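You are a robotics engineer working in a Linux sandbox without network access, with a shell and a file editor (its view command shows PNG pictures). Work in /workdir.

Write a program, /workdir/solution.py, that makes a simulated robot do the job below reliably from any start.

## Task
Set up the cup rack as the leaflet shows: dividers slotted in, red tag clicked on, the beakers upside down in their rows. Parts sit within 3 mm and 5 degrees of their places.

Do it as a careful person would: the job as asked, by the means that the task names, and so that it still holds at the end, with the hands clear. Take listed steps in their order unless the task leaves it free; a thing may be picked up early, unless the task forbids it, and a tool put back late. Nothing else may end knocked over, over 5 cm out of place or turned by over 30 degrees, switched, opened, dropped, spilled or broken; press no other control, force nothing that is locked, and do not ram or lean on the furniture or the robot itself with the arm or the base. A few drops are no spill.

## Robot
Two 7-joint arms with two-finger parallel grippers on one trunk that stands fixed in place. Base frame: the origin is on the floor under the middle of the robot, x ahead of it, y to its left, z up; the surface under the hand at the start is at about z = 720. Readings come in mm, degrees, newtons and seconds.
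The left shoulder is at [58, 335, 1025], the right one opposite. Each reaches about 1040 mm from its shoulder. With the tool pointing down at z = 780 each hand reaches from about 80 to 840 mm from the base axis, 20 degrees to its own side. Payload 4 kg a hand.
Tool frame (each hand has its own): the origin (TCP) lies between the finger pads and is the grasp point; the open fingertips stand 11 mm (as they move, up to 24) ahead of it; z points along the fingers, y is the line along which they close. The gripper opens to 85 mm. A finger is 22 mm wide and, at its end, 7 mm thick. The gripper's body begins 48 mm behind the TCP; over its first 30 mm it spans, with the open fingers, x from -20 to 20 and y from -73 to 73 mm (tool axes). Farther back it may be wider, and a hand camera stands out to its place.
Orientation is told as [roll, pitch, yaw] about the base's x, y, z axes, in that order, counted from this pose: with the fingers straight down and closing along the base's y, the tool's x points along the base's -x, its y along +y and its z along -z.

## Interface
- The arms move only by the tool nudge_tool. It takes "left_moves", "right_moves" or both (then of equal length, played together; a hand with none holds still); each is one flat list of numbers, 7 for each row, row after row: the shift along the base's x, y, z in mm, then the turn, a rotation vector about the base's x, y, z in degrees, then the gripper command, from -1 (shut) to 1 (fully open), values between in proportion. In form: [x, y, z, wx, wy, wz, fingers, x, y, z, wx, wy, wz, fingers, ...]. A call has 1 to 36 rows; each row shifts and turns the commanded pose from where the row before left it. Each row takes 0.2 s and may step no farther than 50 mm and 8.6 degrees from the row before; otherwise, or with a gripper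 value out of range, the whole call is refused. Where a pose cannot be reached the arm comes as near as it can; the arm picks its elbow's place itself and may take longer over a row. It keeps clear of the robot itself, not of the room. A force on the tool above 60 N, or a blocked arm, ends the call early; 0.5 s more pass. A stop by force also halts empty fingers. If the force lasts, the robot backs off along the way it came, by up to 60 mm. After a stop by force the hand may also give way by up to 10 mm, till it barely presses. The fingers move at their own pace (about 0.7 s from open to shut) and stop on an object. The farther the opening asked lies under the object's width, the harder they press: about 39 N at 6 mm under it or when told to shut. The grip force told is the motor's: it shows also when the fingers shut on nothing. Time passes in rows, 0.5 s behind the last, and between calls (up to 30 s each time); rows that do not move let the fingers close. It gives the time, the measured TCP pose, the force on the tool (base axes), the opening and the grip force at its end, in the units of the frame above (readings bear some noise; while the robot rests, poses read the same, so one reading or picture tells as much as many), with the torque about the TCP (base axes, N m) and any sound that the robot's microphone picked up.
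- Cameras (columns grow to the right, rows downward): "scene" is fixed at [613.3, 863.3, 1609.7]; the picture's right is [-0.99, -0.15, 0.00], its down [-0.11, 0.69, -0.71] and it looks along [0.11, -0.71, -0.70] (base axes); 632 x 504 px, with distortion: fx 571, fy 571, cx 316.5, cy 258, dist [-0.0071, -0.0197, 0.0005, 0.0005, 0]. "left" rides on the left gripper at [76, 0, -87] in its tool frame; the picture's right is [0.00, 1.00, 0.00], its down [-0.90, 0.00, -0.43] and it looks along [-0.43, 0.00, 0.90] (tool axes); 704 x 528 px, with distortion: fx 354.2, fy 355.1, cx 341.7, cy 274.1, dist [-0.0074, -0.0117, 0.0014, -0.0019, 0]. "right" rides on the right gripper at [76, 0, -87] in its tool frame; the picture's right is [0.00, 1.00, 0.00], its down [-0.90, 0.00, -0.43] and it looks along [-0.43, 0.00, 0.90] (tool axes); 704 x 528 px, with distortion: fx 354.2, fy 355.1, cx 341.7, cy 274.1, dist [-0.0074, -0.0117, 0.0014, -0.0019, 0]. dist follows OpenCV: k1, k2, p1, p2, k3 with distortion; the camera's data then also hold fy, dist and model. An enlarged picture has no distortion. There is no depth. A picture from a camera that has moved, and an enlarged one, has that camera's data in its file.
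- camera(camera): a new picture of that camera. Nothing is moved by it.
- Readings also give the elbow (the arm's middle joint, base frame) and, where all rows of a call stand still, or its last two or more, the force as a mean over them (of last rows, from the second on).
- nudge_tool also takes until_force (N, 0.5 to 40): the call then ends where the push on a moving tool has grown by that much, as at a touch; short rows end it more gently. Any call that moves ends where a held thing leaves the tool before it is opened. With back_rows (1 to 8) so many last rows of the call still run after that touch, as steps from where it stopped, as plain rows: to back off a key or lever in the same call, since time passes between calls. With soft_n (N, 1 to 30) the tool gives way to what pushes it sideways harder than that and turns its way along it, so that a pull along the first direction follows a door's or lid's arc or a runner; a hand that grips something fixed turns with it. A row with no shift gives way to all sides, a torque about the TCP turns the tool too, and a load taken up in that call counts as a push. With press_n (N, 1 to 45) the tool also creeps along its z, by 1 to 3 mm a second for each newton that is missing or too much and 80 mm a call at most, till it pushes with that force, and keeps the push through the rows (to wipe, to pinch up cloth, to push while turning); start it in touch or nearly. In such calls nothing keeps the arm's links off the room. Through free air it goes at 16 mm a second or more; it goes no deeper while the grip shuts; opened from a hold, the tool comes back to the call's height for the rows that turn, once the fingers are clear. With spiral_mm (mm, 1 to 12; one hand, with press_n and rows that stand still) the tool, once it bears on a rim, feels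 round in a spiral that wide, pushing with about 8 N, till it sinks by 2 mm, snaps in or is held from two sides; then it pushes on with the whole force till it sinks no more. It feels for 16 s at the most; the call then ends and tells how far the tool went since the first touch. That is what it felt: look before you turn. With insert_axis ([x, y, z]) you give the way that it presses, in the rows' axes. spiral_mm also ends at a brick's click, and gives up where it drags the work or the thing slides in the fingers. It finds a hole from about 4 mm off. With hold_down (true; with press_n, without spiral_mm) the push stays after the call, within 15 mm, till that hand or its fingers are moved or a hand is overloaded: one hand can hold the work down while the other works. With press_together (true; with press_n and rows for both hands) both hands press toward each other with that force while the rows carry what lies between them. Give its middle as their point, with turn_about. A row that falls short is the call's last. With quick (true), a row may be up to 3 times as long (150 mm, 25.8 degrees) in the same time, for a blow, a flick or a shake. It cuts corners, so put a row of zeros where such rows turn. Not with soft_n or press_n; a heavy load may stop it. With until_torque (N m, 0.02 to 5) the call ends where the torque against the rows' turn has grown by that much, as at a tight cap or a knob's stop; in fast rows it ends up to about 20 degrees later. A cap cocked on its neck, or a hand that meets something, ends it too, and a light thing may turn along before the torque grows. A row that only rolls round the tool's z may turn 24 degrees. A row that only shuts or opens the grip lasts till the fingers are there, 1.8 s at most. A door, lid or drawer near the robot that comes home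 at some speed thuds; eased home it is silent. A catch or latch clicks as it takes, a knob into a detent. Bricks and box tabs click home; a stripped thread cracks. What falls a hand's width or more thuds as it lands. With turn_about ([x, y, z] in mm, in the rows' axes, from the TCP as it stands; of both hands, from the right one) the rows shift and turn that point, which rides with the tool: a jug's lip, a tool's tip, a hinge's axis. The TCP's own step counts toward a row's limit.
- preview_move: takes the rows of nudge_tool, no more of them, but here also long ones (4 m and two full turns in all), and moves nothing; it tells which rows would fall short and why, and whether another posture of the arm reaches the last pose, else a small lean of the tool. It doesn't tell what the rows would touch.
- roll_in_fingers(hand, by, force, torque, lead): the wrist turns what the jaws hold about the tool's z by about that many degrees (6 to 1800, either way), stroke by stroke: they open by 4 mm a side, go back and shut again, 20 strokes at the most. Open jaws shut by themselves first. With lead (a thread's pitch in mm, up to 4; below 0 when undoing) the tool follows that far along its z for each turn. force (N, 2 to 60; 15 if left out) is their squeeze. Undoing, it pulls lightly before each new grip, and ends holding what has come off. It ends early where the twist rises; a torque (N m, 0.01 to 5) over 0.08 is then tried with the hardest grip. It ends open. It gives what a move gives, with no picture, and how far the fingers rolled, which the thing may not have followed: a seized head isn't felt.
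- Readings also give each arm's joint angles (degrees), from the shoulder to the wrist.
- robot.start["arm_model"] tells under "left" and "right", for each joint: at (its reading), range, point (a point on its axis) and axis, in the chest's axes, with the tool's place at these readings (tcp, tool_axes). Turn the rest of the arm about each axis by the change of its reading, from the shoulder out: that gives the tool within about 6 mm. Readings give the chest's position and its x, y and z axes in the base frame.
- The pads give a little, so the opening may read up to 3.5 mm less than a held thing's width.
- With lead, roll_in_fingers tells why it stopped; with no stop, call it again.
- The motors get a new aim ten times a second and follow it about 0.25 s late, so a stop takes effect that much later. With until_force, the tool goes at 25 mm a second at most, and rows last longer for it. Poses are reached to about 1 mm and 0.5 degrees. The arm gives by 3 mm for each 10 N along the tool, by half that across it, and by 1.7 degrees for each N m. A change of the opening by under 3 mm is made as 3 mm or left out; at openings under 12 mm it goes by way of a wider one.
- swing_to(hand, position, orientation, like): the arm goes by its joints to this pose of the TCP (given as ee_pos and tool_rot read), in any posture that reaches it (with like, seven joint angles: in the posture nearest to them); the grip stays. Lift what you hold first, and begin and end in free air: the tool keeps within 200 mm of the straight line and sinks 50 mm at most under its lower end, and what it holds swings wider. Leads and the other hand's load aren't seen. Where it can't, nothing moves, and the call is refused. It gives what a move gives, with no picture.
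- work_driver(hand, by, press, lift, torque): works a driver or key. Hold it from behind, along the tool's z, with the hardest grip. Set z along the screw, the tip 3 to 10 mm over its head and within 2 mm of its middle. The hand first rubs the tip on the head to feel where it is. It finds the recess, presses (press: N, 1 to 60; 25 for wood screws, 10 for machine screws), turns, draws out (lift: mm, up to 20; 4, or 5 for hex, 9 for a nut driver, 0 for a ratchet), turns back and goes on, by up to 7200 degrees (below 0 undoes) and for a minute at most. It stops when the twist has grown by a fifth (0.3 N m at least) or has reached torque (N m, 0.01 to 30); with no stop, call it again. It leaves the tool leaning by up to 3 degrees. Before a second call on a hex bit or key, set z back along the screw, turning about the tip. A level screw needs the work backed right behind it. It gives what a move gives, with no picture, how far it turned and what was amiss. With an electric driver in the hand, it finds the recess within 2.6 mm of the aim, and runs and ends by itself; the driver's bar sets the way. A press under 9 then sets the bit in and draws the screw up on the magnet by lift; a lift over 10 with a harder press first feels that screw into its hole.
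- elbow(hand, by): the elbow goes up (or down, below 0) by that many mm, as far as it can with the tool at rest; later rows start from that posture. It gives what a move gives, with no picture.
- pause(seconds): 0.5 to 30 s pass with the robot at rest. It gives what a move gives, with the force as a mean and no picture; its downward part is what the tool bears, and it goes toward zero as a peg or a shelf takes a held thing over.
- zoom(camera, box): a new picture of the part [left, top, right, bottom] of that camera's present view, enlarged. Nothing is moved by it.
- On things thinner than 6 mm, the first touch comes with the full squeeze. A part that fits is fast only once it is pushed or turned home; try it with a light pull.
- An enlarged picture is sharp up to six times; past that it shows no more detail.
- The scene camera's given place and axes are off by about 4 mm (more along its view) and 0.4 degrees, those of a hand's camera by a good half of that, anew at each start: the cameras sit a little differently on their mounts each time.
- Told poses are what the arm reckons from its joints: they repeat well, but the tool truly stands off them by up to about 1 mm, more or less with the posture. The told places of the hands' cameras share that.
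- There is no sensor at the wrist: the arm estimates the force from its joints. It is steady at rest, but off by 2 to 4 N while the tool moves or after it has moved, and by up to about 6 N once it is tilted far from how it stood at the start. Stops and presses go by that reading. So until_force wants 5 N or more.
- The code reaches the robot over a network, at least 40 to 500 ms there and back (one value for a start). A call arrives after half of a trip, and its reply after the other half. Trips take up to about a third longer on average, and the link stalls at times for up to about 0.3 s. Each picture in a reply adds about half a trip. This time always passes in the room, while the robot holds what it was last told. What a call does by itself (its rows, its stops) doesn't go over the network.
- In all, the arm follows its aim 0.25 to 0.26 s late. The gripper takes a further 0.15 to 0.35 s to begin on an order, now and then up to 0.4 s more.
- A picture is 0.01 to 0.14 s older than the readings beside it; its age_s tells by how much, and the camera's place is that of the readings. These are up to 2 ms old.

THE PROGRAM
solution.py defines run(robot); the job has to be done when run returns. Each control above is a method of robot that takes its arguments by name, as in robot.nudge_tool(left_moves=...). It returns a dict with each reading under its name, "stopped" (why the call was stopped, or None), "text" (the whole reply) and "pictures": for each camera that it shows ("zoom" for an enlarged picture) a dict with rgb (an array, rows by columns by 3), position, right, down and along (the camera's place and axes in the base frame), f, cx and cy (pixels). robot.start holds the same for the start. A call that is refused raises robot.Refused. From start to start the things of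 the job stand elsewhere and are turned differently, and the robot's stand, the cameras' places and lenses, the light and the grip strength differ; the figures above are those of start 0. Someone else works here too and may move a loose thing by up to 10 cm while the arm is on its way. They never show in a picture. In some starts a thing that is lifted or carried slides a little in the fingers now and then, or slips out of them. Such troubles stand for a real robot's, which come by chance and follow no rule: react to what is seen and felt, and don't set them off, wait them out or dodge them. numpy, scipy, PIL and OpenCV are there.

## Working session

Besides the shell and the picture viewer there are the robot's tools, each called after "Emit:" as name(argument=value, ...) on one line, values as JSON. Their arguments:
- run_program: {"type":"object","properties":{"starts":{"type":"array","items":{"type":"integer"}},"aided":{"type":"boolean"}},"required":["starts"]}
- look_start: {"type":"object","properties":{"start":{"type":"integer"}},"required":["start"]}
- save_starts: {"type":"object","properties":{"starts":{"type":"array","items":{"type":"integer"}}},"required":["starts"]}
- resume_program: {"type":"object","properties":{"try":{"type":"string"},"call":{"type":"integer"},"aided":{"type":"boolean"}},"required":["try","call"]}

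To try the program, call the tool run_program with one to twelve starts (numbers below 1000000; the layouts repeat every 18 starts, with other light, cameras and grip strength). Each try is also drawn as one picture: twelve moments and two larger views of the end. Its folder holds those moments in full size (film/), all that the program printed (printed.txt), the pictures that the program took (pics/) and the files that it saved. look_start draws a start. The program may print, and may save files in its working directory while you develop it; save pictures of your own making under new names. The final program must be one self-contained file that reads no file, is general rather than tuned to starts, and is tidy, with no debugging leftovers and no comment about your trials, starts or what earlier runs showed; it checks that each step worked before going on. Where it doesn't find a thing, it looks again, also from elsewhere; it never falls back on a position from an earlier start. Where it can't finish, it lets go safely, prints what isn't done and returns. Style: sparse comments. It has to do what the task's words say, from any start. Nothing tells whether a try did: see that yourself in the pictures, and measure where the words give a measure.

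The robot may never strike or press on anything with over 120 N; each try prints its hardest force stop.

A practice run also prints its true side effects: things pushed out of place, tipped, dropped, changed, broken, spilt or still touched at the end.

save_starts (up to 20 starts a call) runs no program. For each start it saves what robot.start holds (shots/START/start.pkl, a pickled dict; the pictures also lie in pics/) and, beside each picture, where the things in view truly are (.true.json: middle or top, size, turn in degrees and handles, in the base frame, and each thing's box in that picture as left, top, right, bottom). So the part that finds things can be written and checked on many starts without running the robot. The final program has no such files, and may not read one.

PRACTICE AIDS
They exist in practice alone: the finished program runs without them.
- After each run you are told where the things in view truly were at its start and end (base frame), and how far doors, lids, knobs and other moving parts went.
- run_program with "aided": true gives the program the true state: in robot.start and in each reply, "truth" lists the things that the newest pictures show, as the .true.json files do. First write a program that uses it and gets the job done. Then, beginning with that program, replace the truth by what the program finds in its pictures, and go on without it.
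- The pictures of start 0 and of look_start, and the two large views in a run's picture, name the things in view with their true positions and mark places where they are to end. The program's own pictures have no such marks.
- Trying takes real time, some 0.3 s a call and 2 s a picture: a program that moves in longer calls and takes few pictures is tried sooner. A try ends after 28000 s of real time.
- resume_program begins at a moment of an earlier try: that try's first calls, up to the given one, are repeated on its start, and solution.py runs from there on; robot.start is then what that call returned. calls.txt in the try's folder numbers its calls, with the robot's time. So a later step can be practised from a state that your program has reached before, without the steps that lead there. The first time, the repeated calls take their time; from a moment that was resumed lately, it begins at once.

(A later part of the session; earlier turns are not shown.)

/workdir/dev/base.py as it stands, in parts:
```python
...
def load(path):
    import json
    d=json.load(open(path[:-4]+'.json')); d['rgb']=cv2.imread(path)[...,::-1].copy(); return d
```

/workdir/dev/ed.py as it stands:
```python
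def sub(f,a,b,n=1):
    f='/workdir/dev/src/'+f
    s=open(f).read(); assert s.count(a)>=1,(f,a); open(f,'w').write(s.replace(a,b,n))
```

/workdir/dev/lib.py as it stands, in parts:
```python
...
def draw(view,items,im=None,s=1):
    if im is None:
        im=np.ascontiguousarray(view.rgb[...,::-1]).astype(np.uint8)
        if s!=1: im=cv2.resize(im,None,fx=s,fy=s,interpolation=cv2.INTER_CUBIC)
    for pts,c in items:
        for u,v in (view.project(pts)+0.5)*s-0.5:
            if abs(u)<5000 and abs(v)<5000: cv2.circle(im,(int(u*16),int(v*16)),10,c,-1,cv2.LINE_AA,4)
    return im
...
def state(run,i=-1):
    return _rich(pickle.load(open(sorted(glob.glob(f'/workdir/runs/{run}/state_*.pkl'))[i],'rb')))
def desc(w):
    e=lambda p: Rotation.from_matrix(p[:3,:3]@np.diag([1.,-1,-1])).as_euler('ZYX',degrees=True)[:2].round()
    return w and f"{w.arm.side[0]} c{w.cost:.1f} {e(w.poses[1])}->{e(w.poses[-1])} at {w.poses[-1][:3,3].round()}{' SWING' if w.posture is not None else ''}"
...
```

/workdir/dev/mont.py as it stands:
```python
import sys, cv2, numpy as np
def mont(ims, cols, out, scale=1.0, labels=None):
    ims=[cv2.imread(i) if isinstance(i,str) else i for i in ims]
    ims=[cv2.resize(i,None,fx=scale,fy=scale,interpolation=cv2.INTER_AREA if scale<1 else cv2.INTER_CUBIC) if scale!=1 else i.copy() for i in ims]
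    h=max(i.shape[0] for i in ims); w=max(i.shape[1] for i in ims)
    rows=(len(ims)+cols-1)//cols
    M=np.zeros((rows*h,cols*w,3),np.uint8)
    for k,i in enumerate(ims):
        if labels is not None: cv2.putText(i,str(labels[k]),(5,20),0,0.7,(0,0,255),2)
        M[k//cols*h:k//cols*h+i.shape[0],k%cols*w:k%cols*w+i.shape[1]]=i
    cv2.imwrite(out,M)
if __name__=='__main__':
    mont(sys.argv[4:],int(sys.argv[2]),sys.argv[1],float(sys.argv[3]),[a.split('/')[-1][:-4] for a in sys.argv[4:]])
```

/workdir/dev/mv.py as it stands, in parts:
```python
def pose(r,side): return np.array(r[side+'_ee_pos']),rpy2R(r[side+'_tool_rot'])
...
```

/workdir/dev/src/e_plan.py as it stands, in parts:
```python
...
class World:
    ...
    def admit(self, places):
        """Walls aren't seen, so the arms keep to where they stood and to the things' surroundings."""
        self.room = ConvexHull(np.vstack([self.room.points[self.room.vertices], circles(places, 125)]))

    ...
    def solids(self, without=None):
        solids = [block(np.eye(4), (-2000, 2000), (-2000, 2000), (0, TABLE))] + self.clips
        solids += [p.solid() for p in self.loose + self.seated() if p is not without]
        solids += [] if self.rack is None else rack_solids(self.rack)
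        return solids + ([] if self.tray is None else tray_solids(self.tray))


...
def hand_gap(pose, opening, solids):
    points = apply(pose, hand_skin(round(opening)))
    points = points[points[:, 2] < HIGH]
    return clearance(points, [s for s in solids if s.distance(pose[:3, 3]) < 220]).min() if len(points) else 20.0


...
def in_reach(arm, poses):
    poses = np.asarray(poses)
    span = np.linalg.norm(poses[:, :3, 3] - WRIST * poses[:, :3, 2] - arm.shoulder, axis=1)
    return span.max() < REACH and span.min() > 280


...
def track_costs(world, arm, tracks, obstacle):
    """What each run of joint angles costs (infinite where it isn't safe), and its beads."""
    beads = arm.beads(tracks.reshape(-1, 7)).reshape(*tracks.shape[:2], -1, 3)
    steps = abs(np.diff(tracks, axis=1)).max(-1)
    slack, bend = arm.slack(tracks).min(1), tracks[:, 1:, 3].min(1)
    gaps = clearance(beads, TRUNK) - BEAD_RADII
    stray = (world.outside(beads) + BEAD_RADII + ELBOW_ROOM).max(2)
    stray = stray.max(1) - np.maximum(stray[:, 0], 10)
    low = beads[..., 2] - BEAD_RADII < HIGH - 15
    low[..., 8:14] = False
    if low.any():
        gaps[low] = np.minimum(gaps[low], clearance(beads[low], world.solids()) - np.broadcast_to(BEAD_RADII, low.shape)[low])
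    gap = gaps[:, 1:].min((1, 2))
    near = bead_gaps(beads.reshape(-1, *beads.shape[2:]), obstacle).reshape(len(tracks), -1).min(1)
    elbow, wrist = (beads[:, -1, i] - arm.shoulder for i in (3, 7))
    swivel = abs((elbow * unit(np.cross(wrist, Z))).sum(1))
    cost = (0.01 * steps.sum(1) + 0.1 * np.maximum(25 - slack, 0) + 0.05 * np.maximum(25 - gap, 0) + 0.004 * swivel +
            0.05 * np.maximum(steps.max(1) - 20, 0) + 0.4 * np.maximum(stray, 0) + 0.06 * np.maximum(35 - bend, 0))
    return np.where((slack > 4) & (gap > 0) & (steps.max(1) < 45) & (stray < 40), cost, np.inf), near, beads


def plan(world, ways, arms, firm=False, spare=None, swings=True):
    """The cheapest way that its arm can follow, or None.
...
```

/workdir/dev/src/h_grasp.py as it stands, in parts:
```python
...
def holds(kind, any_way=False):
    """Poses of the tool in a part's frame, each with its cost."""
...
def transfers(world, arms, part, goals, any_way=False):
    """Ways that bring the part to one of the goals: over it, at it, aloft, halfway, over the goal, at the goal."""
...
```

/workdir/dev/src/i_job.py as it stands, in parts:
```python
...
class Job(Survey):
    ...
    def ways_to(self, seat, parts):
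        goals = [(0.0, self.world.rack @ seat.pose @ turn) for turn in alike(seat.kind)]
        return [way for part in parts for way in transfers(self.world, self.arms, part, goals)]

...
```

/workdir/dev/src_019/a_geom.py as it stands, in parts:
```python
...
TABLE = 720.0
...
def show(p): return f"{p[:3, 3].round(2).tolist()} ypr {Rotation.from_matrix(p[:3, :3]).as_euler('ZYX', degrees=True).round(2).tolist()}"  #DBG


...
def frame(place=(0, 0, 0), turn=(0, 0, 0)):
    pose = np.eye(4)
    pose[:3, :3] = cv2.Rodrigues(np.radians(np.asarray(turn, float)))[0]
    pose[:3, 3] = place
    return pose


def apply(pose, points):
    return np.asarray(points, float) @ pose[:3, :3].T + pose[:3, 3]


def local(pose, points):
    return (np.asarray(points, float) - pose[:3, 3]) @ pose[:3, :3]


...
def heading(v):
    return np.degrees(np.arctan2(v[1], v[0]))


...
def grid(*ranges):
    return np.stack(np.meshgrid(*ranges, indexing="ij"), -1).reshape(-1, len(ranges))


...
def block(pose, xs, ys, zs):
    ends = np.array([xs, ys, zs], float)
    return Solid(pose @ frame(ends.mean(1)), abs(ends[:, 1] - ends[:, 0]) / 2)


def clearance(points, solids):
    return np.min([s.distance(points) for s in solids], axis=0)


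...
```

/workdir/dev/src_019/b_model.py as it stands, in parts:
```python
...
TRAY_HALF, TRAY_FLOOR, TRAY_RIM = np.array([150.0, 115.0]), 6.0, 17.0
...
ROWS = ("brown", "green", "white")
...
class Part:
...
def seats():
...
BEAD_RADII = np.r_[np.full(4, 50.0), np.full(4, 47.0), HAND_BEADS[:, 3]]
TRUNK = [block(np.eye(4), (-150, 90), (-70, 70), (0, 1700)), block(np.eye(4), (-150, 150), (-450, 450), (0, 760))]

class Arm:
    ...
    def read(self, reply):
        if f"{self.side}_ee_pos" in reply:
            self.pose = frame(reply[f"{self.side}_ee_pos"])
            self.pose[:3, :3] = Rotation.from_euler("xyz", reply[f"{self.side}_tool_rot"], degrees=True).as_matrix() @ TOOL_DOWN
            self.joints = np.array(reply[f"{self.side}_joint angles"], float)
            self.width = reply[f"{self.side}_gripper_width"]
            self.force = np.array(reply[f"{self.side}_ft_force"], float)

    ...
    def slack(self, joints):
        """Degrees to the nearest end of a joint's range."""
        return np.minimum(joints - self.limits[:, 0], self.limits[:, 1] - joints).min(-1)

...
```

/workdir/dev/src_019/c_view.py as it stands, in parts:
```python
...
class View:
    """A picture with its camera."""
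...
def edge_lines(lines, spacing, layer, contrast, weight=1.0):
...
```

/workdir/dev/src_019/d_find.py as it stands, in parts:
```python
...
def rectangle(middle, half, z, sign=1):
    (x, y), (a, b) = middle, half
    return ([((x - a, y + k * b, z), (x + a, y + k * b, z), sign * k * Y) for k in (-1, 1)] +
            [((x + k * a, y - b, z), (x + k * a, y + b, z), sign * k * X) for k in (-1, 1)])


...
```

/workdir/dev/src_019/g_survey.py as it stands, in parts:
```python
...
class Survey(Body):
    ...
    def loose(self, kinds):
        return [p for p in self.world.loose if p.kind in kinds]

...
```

```bash
cd /workdir && python3 - <<'E'
exec(open('dev/ed.py').read())
sub('b_model.py','TRUNK = [block(np.eye(4), (-150, 90), (-70, 70), (0, 1700)), block(np.eye(4), (-150, 150), (-450, 450), (0, 760))]',
'''TRUNK = [block(np.eye(4), (-80, 30), (-50, 50), (0, 1700)), block(np.eye(4), (-80, 80), (-90, 90), (1400, 1600)),
         block(np.eye(4), (-100, 180), (-470, 470), (0, 745))]''')
sub('e_plan.py','''    slack, bend = arm.slack(tracks).min(1), tracks[:, 1:, 3].min(1)
''','''    slack, bend = arm.slack(tracks).min(1), tracks[:, 1:, 3].min(1)
''')
sub('e_plan.py','''    return np.where((slack > 4) & (gap > 0) & (steps.max(1) < 45) & (stray < 40), cost, np.inf), near, beads''',
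'''    safe = (slack > min(4, arm.slack(arm.joints) - 1)) & (gap > np.minimum(0, gaps[:, 0].min(1) - 2))
    return np.where(safe & (steps.max(1) < 45) & (stray < 40), cost, np.inf), near, beads''')
E
ls runs | tail -30; for d in runs/019* runs/020*; do echo $d $(ls $d/state_* | wc -l) $(grep -m1 '^tag ' $d/log.txt); done
```

```text
015_start5
016_start0
016_start1
016_start3
016_start5
017_start0
018_start0
018_start1
018_start3
018_start5
019_start10
019_start11
019_start13
019_start15
019_start2
019_start4
019_start6
019_start7
020_start12
020_start13
020_start14
020_start15
020_start16
020_start17
020_start18
020_start19
020_start22
020_start25
020_start8
020_start9
runs/019_start10 18 tag [554.17, -23.01, 725.99] ypr [-13.29, -0.0, 90.0] mouth 76.71301561106789
runs/019_start11 18 tag [556.02, 156.27, 725.99] ypr [87.52, -0.0, 90.0] mouth 177.51623495355182
runs/019_start13 6 tag [868.73, 50.54, 725.99] ypr [177.84, -0.0, 90.0] mouth -92.16311011147701
runs/019_start15 6 tag [422.78, -363.05, 725.99] ypr [-4.41, -0.0, 90.0] mouth 85.58611633941196
runs/019_start2 18 tag [600.01, 207.58, 732.0] ypr [91.22, -0.0, 90.0] mouth -178.78395424719082
runs/019_start4 6 tag [599.89, 325.86, 732.0] ypr [90.2, -0.0, 90.0] mouth -179.79872733477686
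runs/019_start6 18 tag [536.73, 132.29, 725.99] ypr [-37.52, -0.0, 90.0] mouth 52.48267520473097
runs/019_start7 18 tag [520.96, -258.22, 725.99] ypr [90.32, -0.0, 90.0] mouth -179.68421438274152
runs/020_start12 5
runs/020_start13 6 tag [868.65, 50.55, 725.99] ypr [177.85, -0.0, 90.0] mouth -92.15075828298905
runs/020_start14 3
runs/020_start15 2
runs/020_start16 18 tag [540.41, 186.22, 725.99] ypr [-128.07, -0.0, 90.0] mouth -38.070893392840304
runs/020_start17 18 tag [555.98, -47.03, 725.99] ypr [15.09, -0.0, 90.0] mouth 105.09328216660768
runs/020_start18 18 tag [564.43, 79.46, 725.99] ypr [27.49, 0.0, 90.0] mouth 117.48716547533449
runs/020_start19 6 tag [540.94, -25.06, 725.99] ypr [84.64, -0.0, 90.0] mouth 174.6401948636554
runs/020_start22 18 tag [602.58, 318.3, 732.0] ypr [90.77, 0.0, 90.0] mouth -179.2306929103671
runs/020_start25 2
runs/020_start8 18 tag [542.97, 107.99, 725.99] ypr [166.41, 0.0, 90.0] mouth -103.58613911951235
runs/020_start9 6 tag [614.5, 81.96, 731.99] ypr [38.73, 0.0, 90.0] mouth 128.73214231451664
```

```bash
cd /workdir && cat > dev/t_tag.py <<'E'
exec(open('/workdir/dev/lib.py').read())
RUN={0:'020_start18',1:'020_start19',2:'019_start2',3:'018_start3',4:'020_start22',5:'018_start5',6:'019_start6',7:'019_start7',8:'020_start8',9:'020_start9',10:'019_start10',11:'019_start11',12:'020_start12',13:'020_start13',14:'020_start14',15:'019_start15',16:'020_start16',17:'020_start17'}
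TAG={0:(564,79,726,117),1:(540,-26,726,174),2:(600,208,732,-179),3:(558,42,726,-122),4:(600,323,732,-179),5:(568,60,726,9),6:(537,132,726,53),7:(522,-258,726,179),8:(543,108,726,-104),9:(615,81,732,128),10:(554,-23,726,77),11:(556,156,726,177),12:(625,277,732,144),13:(869,51,726,-92),14:(602,154,732,-83),15:(424,-364,726,85),16:(540,186,726,-38),17:(556,-47,726,105)}
def setup(k):
    n=len(glob.glob(f'/workdir/runs/{RUN[k]}/state_*.pkl'))
    j=state(RUN[k],min(5,n-1)); w=j.world
    for s in w.seats[:5]: s.filled=True
    w.loose=[p for p in w.loose if p.kind in ROWS]
    x,y,z,m=TAG[k]
    tag=Part('tag',frame((x,y,z),(m-90)*Z)@frame(turn=90*X))
    w.loose.append(tag); w.admit([tag.place])
    return j,tag
if __name__=='__main__':
  for k in map(int,sys.argv[1:]):
    j,tag=setup(k); world=w=j.world; seat=w.seats[5]; t=time.time()
    way=plan(w,j.ways_to(seat,[tag]),j.arms)
    print(k,'direct',desc(way),end=' | ')
    effort=way.cost if way else np.inf
    if effort>=10:
        world.loose.remove(tag)
        spots = [tag.place] + [np.array([x, y, TABLE + 6]) for x, y, _ in apply(world.rack, grid((-90, -20, 25), [-150], [0]))]
        spots = [p for p in spots if clearance(p + 10 * Z, world.solids()[1:]) > 12 or p is spots[0]]
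        poses = [frame(spot, (heading(world.rack[:3, 0]) + turn) * Z) @ frame(turn=90 * X) for spot in spots for turn in range(0, 360, 30)]
        efforts = [j.effort(seat, Part("tag", pose)) for pose in poses]
        world.loose.append(tag)
        goals = [(efforts[k], poses[k]) for k in np.argsort(efforts)[:10] if efforts[k] < effort - 2]
        print('best',np.sort(efforts)[:4], end=' ')
        if goals: print('relay',desc(plan(w,transfers(world,j.arms,tag,goals,any_way=True),j.arms)),end='')
    print(f' {time.time()-t:.0f}s',flush=True)
E
(python3 dev/t_tag.py 0 1 2 3 4 5 6 7 8 > /tmp/a.txt 2>&1 &  python3 dev/t_tag.py 9 10 11 12 13 14 15 16 17 > /tmp/b.txt 2>&1; wait); cat /tmp/a.txt /tmp/b.txt
```

```text
0 direct None | best [4.3 4.8 5.1 5.2] relay l c9.7 [27.  0.]->[-30.  -0.] at [564.  79. 749.] 8s
1 direct r c10.1 [174. -28.]->[176.  61.] at [566. -53. 776.] | best [4.6 5.5 5.9 6. ] relay r c11.9 [-6.  0.]->[117.   0.] at [540. -26. 749.] 11s
2 direct l c15.4 [-179.  -28.]->[-180.   62.] at [ 584. -116.  777.] | best [5.9 6.2 6.3 6.6] relay l c12.6 [1. 0.]->[-150.    0.] at [573. -41. 746.] 8s
3 direct None | best [5.8 6.2 6.2 6.4] relay l c10.6 [-32.   0.]->[30.  0.] at [577.   5. 749.] 10s
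4 direct l c13.1 [-179.  -28.]->[-179.   62.] at [589. -67. 778.] | best [4.3 4.8 5.1 5.2] relay l c14.0 [  1. -15.]->[180. -15.] at [581.  53. 751.] 7s
5 direct l c6.5 [  9. -28.]->[-179.   62.] at [ 585. -115.  777.] |  0s
6 direct r c7.2 [ 53. -42.]->[-177.   48.] at [ 585. -115.  782.] |  0s
7 direct None | best [ 9.8  9.8 10.3 10.4] relay r c14.3 [-91.   0.]->[-16.   0.] at [ 522. -258.  749.] 8s
8 direct l c6.2 [76. 42.]->[  0. -48.] at [ 590. -117.  783.] |  0s
9 direct None | best [6.4 6.7 6.8 7. ] relay None 5s
10 direct r c7.9 [ 77. -28.]->[177.  62.] at [ 600. -181.  777.] |  0s
11 direct l c8.6 [-3. 28.]->[  0. -62.] at [ 589. -216.  778.] |  0s
12 direct None | best [4.6 4.8 5.  5.1] relay l c10.3 [54.  0.]->[-30.   0.] at [577.  74. 749.] 11s
13 direct None | best [5.7 6.  6.5 6.8] relay l c14.0 [ -2. -30.]->[ 32. -30.] at [531.  13. 751.] 7s
14 direct None | best [6.7 7.  7.1 7.1] relay None 6s
15 direct None | best [ 9.   9.7  9.9 10.2] relay r c14.9 [85.  0.]->[-45.   0.] at [ 528. -284.  749.] 8s
16 direct l c6.6 [-38. -35.]->[-180.   55.] at [ 591. -164.  779.] |  0s
17 direct None | best [6.4 6.6 7.  7.7] relay l c11.9 [15.  0.]->[-28.   0.] at [556. -47. 749.] 11s
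```

```bash
cd /workdir && cat > /tmp/t.py <<'E'
exec(open('/workdir/dev/t_tag.py').read().split("if __name__")[0])
for k in (9,14):
    j,tag=setup(k); w=j.world
    print(k,'rack',show(w.rack),'tray',show(w.tray),'tag in tray',local(w.tray,tag.place),[ (c.pose[:3,3],c.half) for c in w.clips])
    sol=w.solids(tag)
    for c,h in holds('tag',True):
        g=tag.pose@h
        print(round(c,1),g[:3,3],round(hand_gap(g,39,sol),1),[in_reach(a,[g]) for a in j.arms], [i for i,s in enumerate(sol) if hand_gap(g,39,[s,sol[0]])<1.2])
E
python3 /tmp/t.py
```

```text
9 rack [689.31, -115.37, 719.53] ypr [-90.03, -0.28, -0.42] tray [725.4, 174.93, 720.0] ypr [1.99, 0.0, 0.0] tag in tray [-113.6  -90.    12. ] [(array([722.9, 253.1, 733. ]), array([80.,  8.,  7.])), (array([724.1, 215.2, 733. ]), array([80.,  8.,  7.])), (array([764.6,  96.7, 733. ]), array([80.,  8.,  7.])), (array([763.6, 137.2, 733.2]), array([80.,  8.,  7.])), (array([761.8, 177.4, 733.2]), array([80.,  8.,  7.]))]
0.5 [615.   81.  751.5] -4.8 [np.True_, np.True_] [30, 32]
1.7 [615.  81. 755.] -4.8 [np.True_, np.True_] [30, 32]
1.2 [612.5  79.  753.5] -5.0 [np.True_, np.True_] [25, 30, 32]
2.4 [612.5  79.  757. ] -4.4 [np.True_, np.True_] [25, 30, 32]
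2.0 [610.3  77.3 753.8] -5.0 [np.True_, np.True_] [25, 30, 32]
3.2 [610.3  77.3 757.3] -5.0 [np.True_, np.True_] [25, 30]
2.6 [609.   76.3 752.7] -4.4 [np.True_, np.True_] [25, 30]
3.8 [609.   76.3 756.2] -4.3 [np.True_, np.True_] [25, 30]
0.5 [615.   81.  751.5] -4.5 [np.True_, np.True_] [30, 32]
1.7 [615.  81. 755.] -4.5 [np.True_, np.True_] [30, 32]
1.2 [617.   78.5 753.5] -4.7 [np.True_, np.True_] [30, 32]
2.4 [617.   78.5 757. ] -4.0 [np.True_, np.True_] [30, 32]
2.0 [618.7  76.3 753.8] -4.4 [np.False_, np.True_] [25, 30, 32]
3.2 [618.7  76.3 757.3] -2.8 [np.False_, np.True_] [25, 30]
2.6 [619.7  75.  752.7] -4.4 [np.False_, np.False_] [23, 25, 30, 32]
3.8 [619.7  75.  756.2] -2.9 [np.False_, np.False_] [23, 25, 30]
0.5 [615.   81.  751.5] -4.8 [np.True_, np.True_] [30, 32]
1.7 [615.  81. 755.] -4.8 [np.True_, np.True_] [30, 32]
1.2 [617.5  83.  753.5] -5.0 [np.True_, np.False_] [30, 32]
2.4 [617.5  83.  757. ] -3.2 [np.True_, np.False_] [30, 32]
2.0 [619.7  84.7 753.8] -5.0 [np.True_, np.False_] [30]
3.2 [619.7  84.7 757.3] -3.4 [np.True_, np.False_] [30]
2.6 [621.   85.7 752.7] -4.8 [np.False_, np.False_] [30]
3.8 [621.   85.7 756.2] -4.8 [np.False_, np.False_] [30]
0.5 [615.   81.  751.5] -4.5 [np.True_, np.True_] [30, 32]
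1.7 [615.  81. 755.] -4.5 [np.True_, np.True_] [30, 32]
1.2 [613.   83.5 753.5] -4.7 [np.True_, np.True_] [30, 32]
2.4 [613.   83.5 757. ] -1.8 [np.True_, np.True_] [30, 32]
2.0 [611.3  85.7 753.8] -3.2 [np.True_, np.True_] [30, 32]
3.2 [611.3  85.7 757.3] -1.5 [np.True_, np.True_] [30, 32]
2.6 [610.3  87.  752.7] -3.7 [np.True_, np.True_] [30, 32]
3.8 [610.3  87.  756.2] -1.5 [np.True_, np.True_] [30, 32]
14 rack [721.49, -53.62, 718.4] ypr [-90.72, 0.04, 0.25] tray [726.85, 229.86, 720.0] ypr [-0.0, 0.0, 0.0] tag in tray [-124.8  -75.9   12. ] [(array([726.4, 307.4, 733. ]), array([80.,  8.,  7.])), (array([724.8, 269.3, 733. ]), array([80.,  8.,  7.]))]
0.5 [602.  154.  751.5] -2.6 [np.True_, np.False_] [27]
1.7 [602. 154. 755.] 0.9 [np.True_, np.False_] [27]
1.2 [605.2 154.4 753.5] -1.4 [np.True_, np.False_] [27, 29]
2.4 [605.2 154.4 757. ] 0.6 [np.True_, np.False_] [27, 29]
2.0 [608.  154.7 753.8] -1.7 [np.True_, np.False_] [27]
3.2 [608.  154.7 757.3] -0.0 [np.True_, np.False_] [27]
2.6 [609.6 154.9 752.7] -1.9 [np.False_, np.False_] [22, 27]
3.8 [609.6 154.9 756.2] -0.9 [np.False_, np.False_] [27]
0.5 [602.  154.  751.5] -4.7 [np.True_, np.False_] [29]
1.7 [602. 154. 755.] -4.7 [np.True_, np.False_] [29]
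1.2 [601.6 157.2 753.5] -4.3 [np.True_, np.False_] [29]
2.4 [601.6 157.2 757. ] -4.2 [np.True_, np.False_] [29]
2.0 [601.3 160.  753.8] -3.9 [np.True_, np.False_] [29]
3.2 [601.3 160.  757.3] -3.7 [np.True_, np.False_] [29]
2.6 [601.1 161.6 752.7] -3.9 [np.True_, np.False_] [29]
3.8 [601.1 161.6 756.2] -3.3 [np.True_, np.False_] [29]
0.5 [602.  154.  751.5] -2.6 [np.True_, np.False_] [27]
1.7 [602. 154. 755.] 0.9 [np.True_, np.False_] [27]
1.2 [598.8 153.6 753.5] -2.8 [np.True_, np.True_] [27]
2.4 [598.8 153.6 757. ] 0.7 [np.True_, np.True_] [27]
2.0 [596.  153.3 753.8] -3.0 [np.True_, np.True_] [27]
3.2 [596.  153.3 757.3] -0.0 [np.True_, np.True_] [27]
2.6 [594.4 153.1 752.7] -2.7 [np.True_, np.True_] [27]
3.8 [594.4 153.1 756.2] -0.9 [np.True_, np.True_] [27]
0.5 [602.  154.  751.5] -4.7 [np.True_, np.False_] [29]
1.7 [602. 154. 755.] -4.7 [np.True_, np.False_] [29]
1.2 [602.4 150.8 753.5] -4.4 [np.True_, np.True_] [29]
2.4 [602.4 150.8 757. ] -4.3 [np.True_, np.True_] [29]
2.0 [602.7 148.  753.8] -4.0 [np.True_, np.True_] [29]
3.2 [602.7 148.  757.3] -3.8 [np.True_, np.True_] [29]
2.6 [602.9 146.4 752.7] -3.8 [np.True_, np.True_] [29]
3.8 [602.9 146.4 756.2] -3.4 [np.True_, np.True_] [29]
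```

View /workdir/runs/020_start9/film.png

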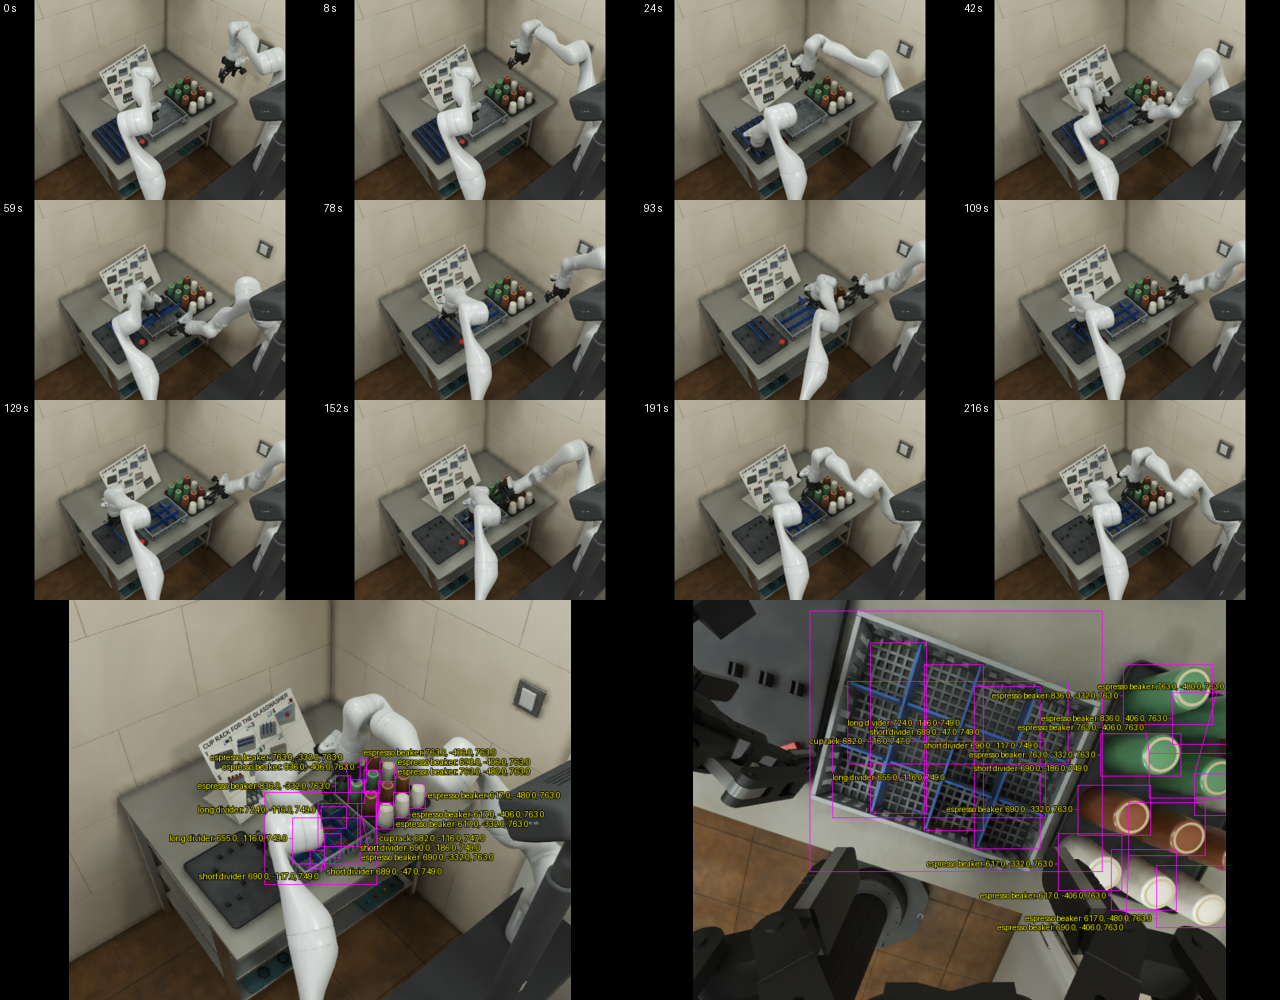

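```bash
cd /workdir && grep -n -A12 "CHECKPOINT" runs/020_start9/log.txt | tail -14 | cut -c1-200; ls runs/020_start9/pics | tail -40 | grep -v json | head -30; ls runs/020_start9/fit_* | tail -20
```

```text
--
145:CHECKPOINT 114
146-  #115 157.7 move left 5 rows to [649.4  52.6 839.6] off [ 0.   0.2 -0.5] 0.40 w 85.1 F [ 0.  -0.8  1.4] q [25. 54. -1. 59.  1. 63. -1.]   
147-  flat tag [614.5, 81.96, 731.99] ypr [38.73, 0.0, 90.0] 1.0
148-  seams [7.6 0.1 0.1 0.1] shades [0. 0. 0. 0.]
149-tag [614.5, 81.96, 731.99] ypr [38.73, 0.0, 90.0] mouth 128.73214231451664
150-effort inf
151-efforts [[ inf  inf  inf  inf  inf  inf  inf  inf 20.5  inf  inf  inf]
152- [13.5  8.7  6.7  inf  inf  inf  inf  inf  inf  inf  6.4  7. ]
153- [ 8.9  8.7  8.1  inf  inf  inf  inf  inf  inf  inf  7.4  7.9]
154- [ 8.6  8.8  inf  inf  inf  inf  inf  inf  inf  inf  7.3  8.6]]
155-TROUBLE red tag: no arm can get at it
156-  #117 164.8 move left 1 rows to [649.4  52.6 839.6] off [ 0.   0.1 -0.5] 0.40 w 85.1 F [ 0.  -0.8  1.4] q [25. 54. -1. 59.  1. 63. -1.]   
157-  #118 166.0 move left 2 rows to [649.4  52.6 864.6] off [ 0.6 -0.1  0.6] 0.40 w 85.1 F [-1.2 -1.4 -2.8] q [25. 53. -1. 57.  1. 67. -1.]   
100_left.png
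101_zoom.png
111_left.png
112_zoom.png
115_left.png
125_left.png
126_zoom.png
137_left.png
138_zoom.png
140_zoom.png
145_right.png
147_zoom.png
152_right.png
154_zoom.png
159_right.png
161_zoom.png
166_right.png
168_zoom.png
173_right.png
175_zoom.png
runs/020_start9/fit_081.jpg
runs/020_start9/fit_082.jpg
runs/020_start9/fit_091.jpg
runs/020_start9/fit_092.jpg
runs/020_start9/fit_094.jpg
runs/020_start9/fit_103.jpg
runs/020_start9/fit_104.jpg
runs/020_start9/fit_113.jpg
runs/020_start9/fit_114.jpg
runs/020_start9/fit_116.jpg
runs/020_start9/fit_120.jpg
runs/020_start9/fit_122.jpg
runs/020_start9/fit_126.jpg
runs/020_start9/fit_128.jpg
runs/020_start9/fit_132.jpg
runs/020_start9/fit_134.jpg
runs/020_start9/fit_138.jpg
runs/020_start9/fit_140.jpg
runs/020_start9/fit_144.jpg
runs/020_start9/fit_146.jpg
```

```bash
cd /workdir && cat > /tmp/t.py <<'E'
exec(open('/workdir/dev/t_tag.py').read().split("if __name__")[0])
j,tag=setup(9); w=j.world
ims=[]
for n in ('140_zoom','145_right','001_left'):
    import os
    fs=[f for f in glob.glob('runs/020_start9/pics/*.png') if n in f]
    if not fs: fs=[sorted(glob.glob('runs/020_start9/pics/*left.png'))[2]]
    v=View(load(fs[0])); print(fs[0])
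    e=edge_lines(rectangle((0,0),TRAY_HALF+1,17)+rectangle((0,0),TRAY_HALF-9,17),4,'log',1)
    ims.append(cv2.resize(draw(v,[(apply(w.tray,e.points),(0,255,255))]),(704,528)))
cv2.imwrite('/tmp/o.png',np.vstack([np.hstack(ims[:2]),np.hstack([ims[2],ims[2]*0])]))
E
python3 /tmp/t.py
```

```text
runs/020_start9/pics/140_zoom.png
runs/020_start9/pics/145_right.png
runs/020_start9/pics/015_left.png
```

View /tmp/o.png

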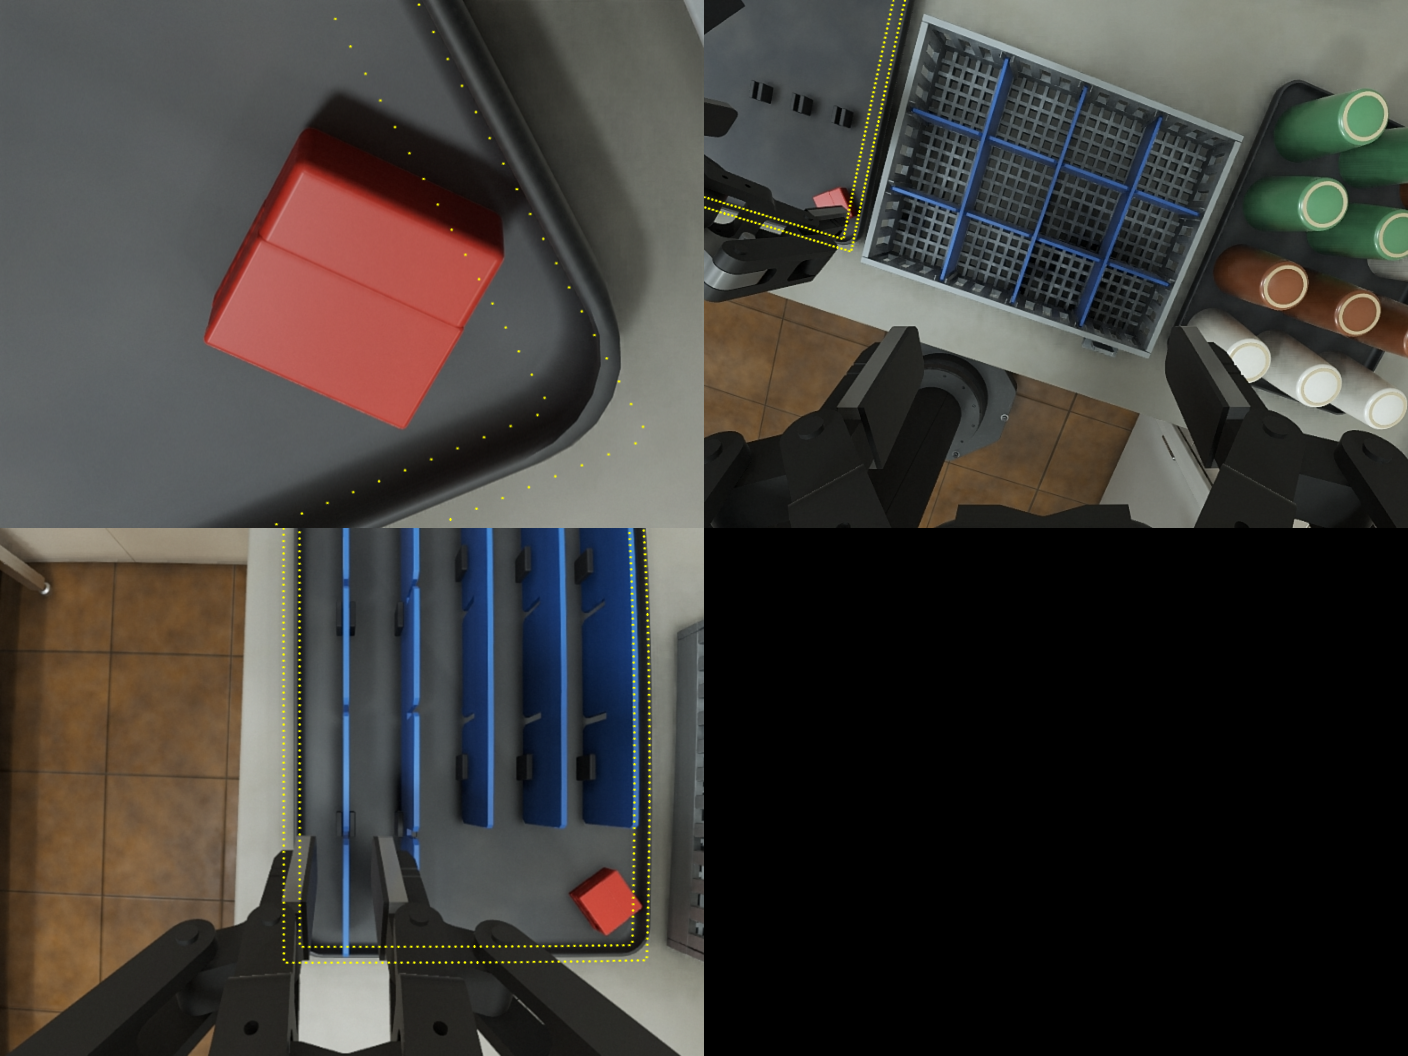

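```bash
cd /workdir && for d in runs/01[5-9]* runs/020*; do [ -f $d/log.txt ] && awk -v d=$d '/^take /{k=$2; n++} /^  #/ && /left the tool/{print d, "take",n, k, $1, $2}' $d/log.txt; done; for d in runs/01[89]* runs/020*; do echo -n "$(basename $d):$(grep -c '^take' $d/log.txt) "; done; echo; grep -h "left the tool" runs/020_start12/log.txt | head -2 | cut -c1-400
```

```text
runs/016_start5 take 2 long #61 145.8
runs/018_start0 take 8 tag #157 254.9
runs/018_start0 take 17 green #308 471.8
runs/018_start5 take 5 short #101 158.8
runs/019_start4 take 3 short #54 88.6
runs/019_start4 take 5 short #90 137.4
runs/019_start4 take 8 tag #155 229.2
runs/019_start6 take 17 white #308 497.7
runs/020_start12 take 4 short #76 145.2
runs/020_start15 take 1 long #17 28.7
runs/020_start25 take 1 long #18 33.4
018_start0:21 018_start1:19 018_start3:22 018_start5:22 019_start10:20 019_start11:18 019_start13:5 019_start15:8 019_start2:19 019_start4:13 019_start6:20 019_start7:24 020_start12:5 020_start13:5 020_start14:2 020_start15:2 020_start16:25 020_start17:23 020_start18:21 020_start19:7 020_start22:22 020_start25:2 020_start8:23 020_start9:5 
  #76 145.2 move left 14 rows to [720.1 -16.3 837.7] off [ 8.1 82.8  0.6] 0.76 w 0.0 F [-1.5 -0.3  0.1] q [ 29.  57.  12.  55.  -5.  55. -20.]  stopped in row 11 (left hand): the held thing left the tool; the commanded pose is now the measured one 
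TROUBLE middle short divider: the left hand did not arrive (stopped in row 11 (left hand): the held thing left the tool; the commanded pose is now the measured one)
```

```bash
cd /workdir && python3 dev/mont.py /tmp/o.png 2 1 runs/020_start19/fit_131.jpg runs/020_start19/fit_132.jpg runs/020_start19/fit_149.jpg runs/020_start19/fit_150.jpg; sed -n '/^take tag/,$p' runs/020_start19/log.txt | sed 's/q \[[^]]*\]//' | cut -c1-260 | sed -n 1,62p
```

```text
take tag right cost 13.4 [540.94, -25.06, 725.99] ypr [84.64, -0.0, 90.0] -> [538.76, -23.39, 725.99] ypr [85.16, -0.0, 90.0] share 0.78
  #111 183.4 move right 2 rows to [538.8 -23.4 779. ] off [0.7 1.3 1.4] 0.21 w 39.2 F [3.3 2.2 1.4]    
  #112 185.4 move right 6 rows to [538.8 -23.4 749. ] off [0.6 0.8 0.2] 0.21 w 39.2 F [1.2 4.  2.5]  {'until_force': 8}  
  #113 186.7 move right 1 rows to [538.8 -23.4 749. ] off [0.7 0.9 0.7] 0.21 w 30.1 F [1.4 4.  2.8]    
  gripped at 186.7
  #114 188.0 move right 3 rows to [538.8 -23.4 764. ] off [1.1 1.1 1.2] 0.21 w 30.1 F [ 2.1  1.5 -0.4]    
  #115 194.0 move right 26 rows to [540.9 -25.1 845. ] off [1.2 0.7 0.8] 0.36 w 30.1 F [ 1.7  1.2 -0.2]    
  #116 197.8 move right 4 rows to [539.8 -24.9 774.7] off [0.4 0.6 0.8] 0.24 w 30.1 F [1.9 2.1 1.1]  {'until_force': 10}  
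  #117 199.8 move right 6 rows to [539.8 -24.9 747.7] off [0.9 1.  2.1] 0.24 w 30.1 F [-0.1  2.9  4.1]  {'until_force': 7}  
  #118 201.1 move right 1 rows to [539.8 -24.9 747.7] off [0.8 0.7 1. ] 0.22 w 39.2 F [0.9 2.3 1.9]    
  #119 202.4 move right 3 rows to [539.8 -24.9 777.7] off [0.9 1.  1.2] 0.24 w 39.2 F [ 1.6  1.9 -0.8]    
  #120 203.6 move right 2 rows to [539.8 -24.9 845.1] off [ 0.5 -0.2  1.4] 0.24 w 39.2 F [ 2.2  2.6 -0.9]    
  #121 207.1 move right 12 rows to [ 513.9 -101.9  837.2] off [0.2 0.8 0.6] 0.20 w 85.1 F [2.  1.2 2.5]    
  flat tag [541.04, -21.27, 725.99] ypr [24.68, -0.0, 90.0] 0.9307692307692308
  seams [0.2 0.1 3.1 0.1] shades [0. 0. 0. 0.]
tag [541.04, -21.27, 725.99] ypr [-155.32, 0.0, 90.0] mouth -65.3190951965347
effort 6.351067392856373
  #123 211.1 move right 7 rows to [ 508.  -334.8  980. ] off [0.6 1.2 0.6] 0.22 w 85.1 F [0.1 2.  1.2]    
  #124 215.0 move left 12 rows to [534.8  -7.8 846.6] off [-0.1  1.2 -0.1] 0.13 w 39.2 F [ 0.8  0.4 -0.4]    
take tag left cost 6.4 [541.04, -21.27, 725.99] ypr [-155.32, 0.0, 90.0] -> [542.76, -22.97, 726.02] ypr [-153.66, 0.0, 90.0] share 0.99
  #126 217.2 move left 2 rows to [536.2  -9.6 776.7] off [-0.2 -0.1  0.4] 0.36 w 39.2 F [ 1.2 -0.8 -2.3]    
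  #127 219.2 move left 6 rows to [536.2  -9.6 746.7] off [-1.  -0.7  0.5] 0.43 w 39.2 F [ 0.5 -0.2 -1.3]  {'until_force': 8}  
  #128 220.7 move left 1 rows to [536.2  -9.6 746.7] off [ 0.  -0.1  0.7] 0.15 w 30.1 F [ 1.  -0.5 -1.7]    
  gripped at 220.7
  #129 222.0 move left 3 rows to [536.2  -9.6 761.7] off [ 0.  -0.1  0.7] 0.19 w 30.1 F [ 1.6 -0.6 -1.7]    
  #130 228.5 move left 28 rows to [567.1 -53.  846.4] off [-1.5 -0.2 -0.9] 0.33 w 30.1 F [ 0.6 -0.1 -0.2]    
  side view None now False 7.6
  rack [709.45, 39.54, 719.01] ypr [-93.43, 0.18, -0.06] share 0.68
  rack [708.48, 43.66, 714.29] ypr [-93.26, -0.02, -0.03] share 0.85
  held [-0.1, -5.33, 0.02] ypr [0.04, -0.04, -1.0] share 1.00
  #133 231.5 move left 3 rows to [560.3 -51.8 808.1] off [-1.7 -0.  -0.6] 0.45 w 30.1 F [ 0.4 -1.3 -0.7]    
  #134 232.4 move left 1 rows to [561.6 -51.7 808.1] off [-1.1 -0.5 -0.2] 0.28 w 30.1 F [-0.4 -1.3 -0.7]    
  #135 234.1 move left 6 rows to [561.6 -51.7 781.1] off [-0.4 -0.6 17. ] 0.37 w 30.1 F [ 0.6 -2.1 -0.8]  {'until_force': 8} stopped in row 5 (left hand): the force on the tool changed by as much as was asked; the commanded pose now lies on the row's line, as 
  #136 240.7 move left 1 rows to [561.2 -52.3 798.1] off [ -5.9  -0.6 -15.7] 1.51 w 30.1 F [ 2.6 -0.9  0.1]  {'press_n': 12, 'spiral_mm': 3, 'insert_axis': [0.0, 0.0, -1.0]} stopped in row 1 (left hand): it sank and bears again, or is held from two sides; the 
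  height -0.6985859976396114
  #137 241.8 move left 2 rows to [555.3 -52.9 779.4] off [ 0.4 -0.2  2.9] 0.32 w 30.1 F [ 1.2 -0.3  4.1]    
  #138 243.2 move left 3 rows to [555.1 -52.8 776.4] off [ 0.8 -0.5  5.7] 0.61 w 30.1 F [ 0.9 -0.3  7.3]    
  #139 244.5 move left 3 rows to [554.8 -52.7 773.4] off [ 1.  -0.7  8.6] 1.02 w 30.1 F [ 0.2  1.6 11.2]    
  #140 245.8 move left 3 rows to [554.5 -52.3 770.4] off [ 1.3 -1.2 11.5] 1.33 w 30.1 F [-1.3  2.9 15.6]    
  #141 247.2 move left 3 rows to [553.9 -51.8 767.4] off [ 1.8 -1.8 14.3] 1.63 w 30.1 F [-2.1  2.8 19.6]    
  #142 248.5 move left 3 rows to [553.2 -51.2 764.4] off [ 2.4 -2.4 17.2] 1.91 w 30.1 F [-2.3  2.2 22.9]    
  #143 249.8 move left 3 rows to [552.4 -50.8 761.4] off [ 3.  -2.9 19.7] 2.32 w 30.1 F [-2.6  2.  26.7]    
  #144 251.1 move left 3 rows to [551.7 -50.3 758.4] off [ 3.7 -3.5 22.6] 2.63 w 30.1 F [-2.7  3.1 29.6]    
  #145 252.5 move left 3 rows to [550.9 -49.7 755.4] off [ 4.4 -4.1 25.3] 2.98 w 30.1 F [-3.2  3.3 33.5]    
  #146 253.8 move left 3 rows to [550.  -49.1 752.4] off [-0.1 -4.9 15.9] 2.15 w 30.1 F [-6.8  2.7 22. ]    
  #147 255.3 move left 4 rows to [549.9 -54.  768.3] off [ 0.5 -0.1  0.8] 0.21 w 30.1 F [1.6 1.6 1.7]    
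  #148 258.4 move left 8 rows to [549.9 -54.  846.4] off [ 0.6  0.9 -1.1] 0.00 w 30.1 F [ 2.7  0.  -1.5]    
  side view None now False 4.6
  rack [709.81, 39.19, 719.11] ypr [-93.28, 0.18, -0.04] share 0.66
  rack [708.69, 43.87, 714.39] ypr [-92.98, 0.06, 0.05] share 0.88
  held [-0.48, 2.06, 6.83] ypr [0.01, -0.25, 1.0] share 0.52
  #151 261.4 move left 3 rows to [562.9 -52.1 800.9] off [ 0.4 -0.2 -1. ] 0.25 w 30.1 F [ 1.1 -0.5 -1.4]    
  #152 263.2 move left 6 rows to [562.9 -52.1 773.9] off [ 0.2 -0.1 14.1] 0.16 w 30.1 F [ 0.3  0.6 -1.7]  {'until_force': 8} stopped in row 6 (left hand): the force on the tool changed by as much as was asked; the commanded pose now lies on the row's line, as 
  #153 272.4 move left 1 rows to [563.1 -52.2 788. ] off [-4.4 -3.1 -5.4] 2.98 w 30.1 F [ 1.5  0.8 -2.5]  {'press_n': 12, 'spiral_mm': 3, 'insert_axis': [0.0, 0.0, -1.0]} stopped in row 1 (left hand): it sank and bears again, or is held from two sides; the com
  height 6.714330542253606
  #154 273.5 move left 2 rows to [558.7 -55.3 779.6] off [ 0.1 -0.1  2.8] 0.41 w 30.1 F [-0.5  1.8  1.8]    
  #155 274.8 move left 3 rows to [558.4 -55.1 776.6] off [ 0.4 -0.2  5.6] 0.83 w 30.1 F [-2.3  2.9  6.4]    
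  #156 276.1 move left 3 rows to [557.8 -54.8 773.6] off [ 1.3 -0.3  8.2] 1.23 w 30.1 F [-3.   2.9 10.2]    
  #157 277.5 move left 3 rows to [557.2 -54.5 770.6] off [ 1.8 -0.7 11. ] 1.52 w 30.1 F [-3.1  3.6 12.8]    
  #158 278.8 move left 3 rows to [556.5 -54.1 767.6] off [ 2.5 -1.2 13.8] 1.84 w 30.1 F [-3.4  3.1 16.1]    
  #159 280.1 move left 3 rows to [555.7 -53.8 764.6] off [ 3.1 -1.8 16. ] 1.94 w 30.1 F [-4.   4.5 19.1]    
  #160 281.5 move left 3 rows to [554.9 -53.2 761.6] off [ 2.5 -1.2  8.6] 1.01 w 30.1 F [-1.4  4.4 11.1]    
```

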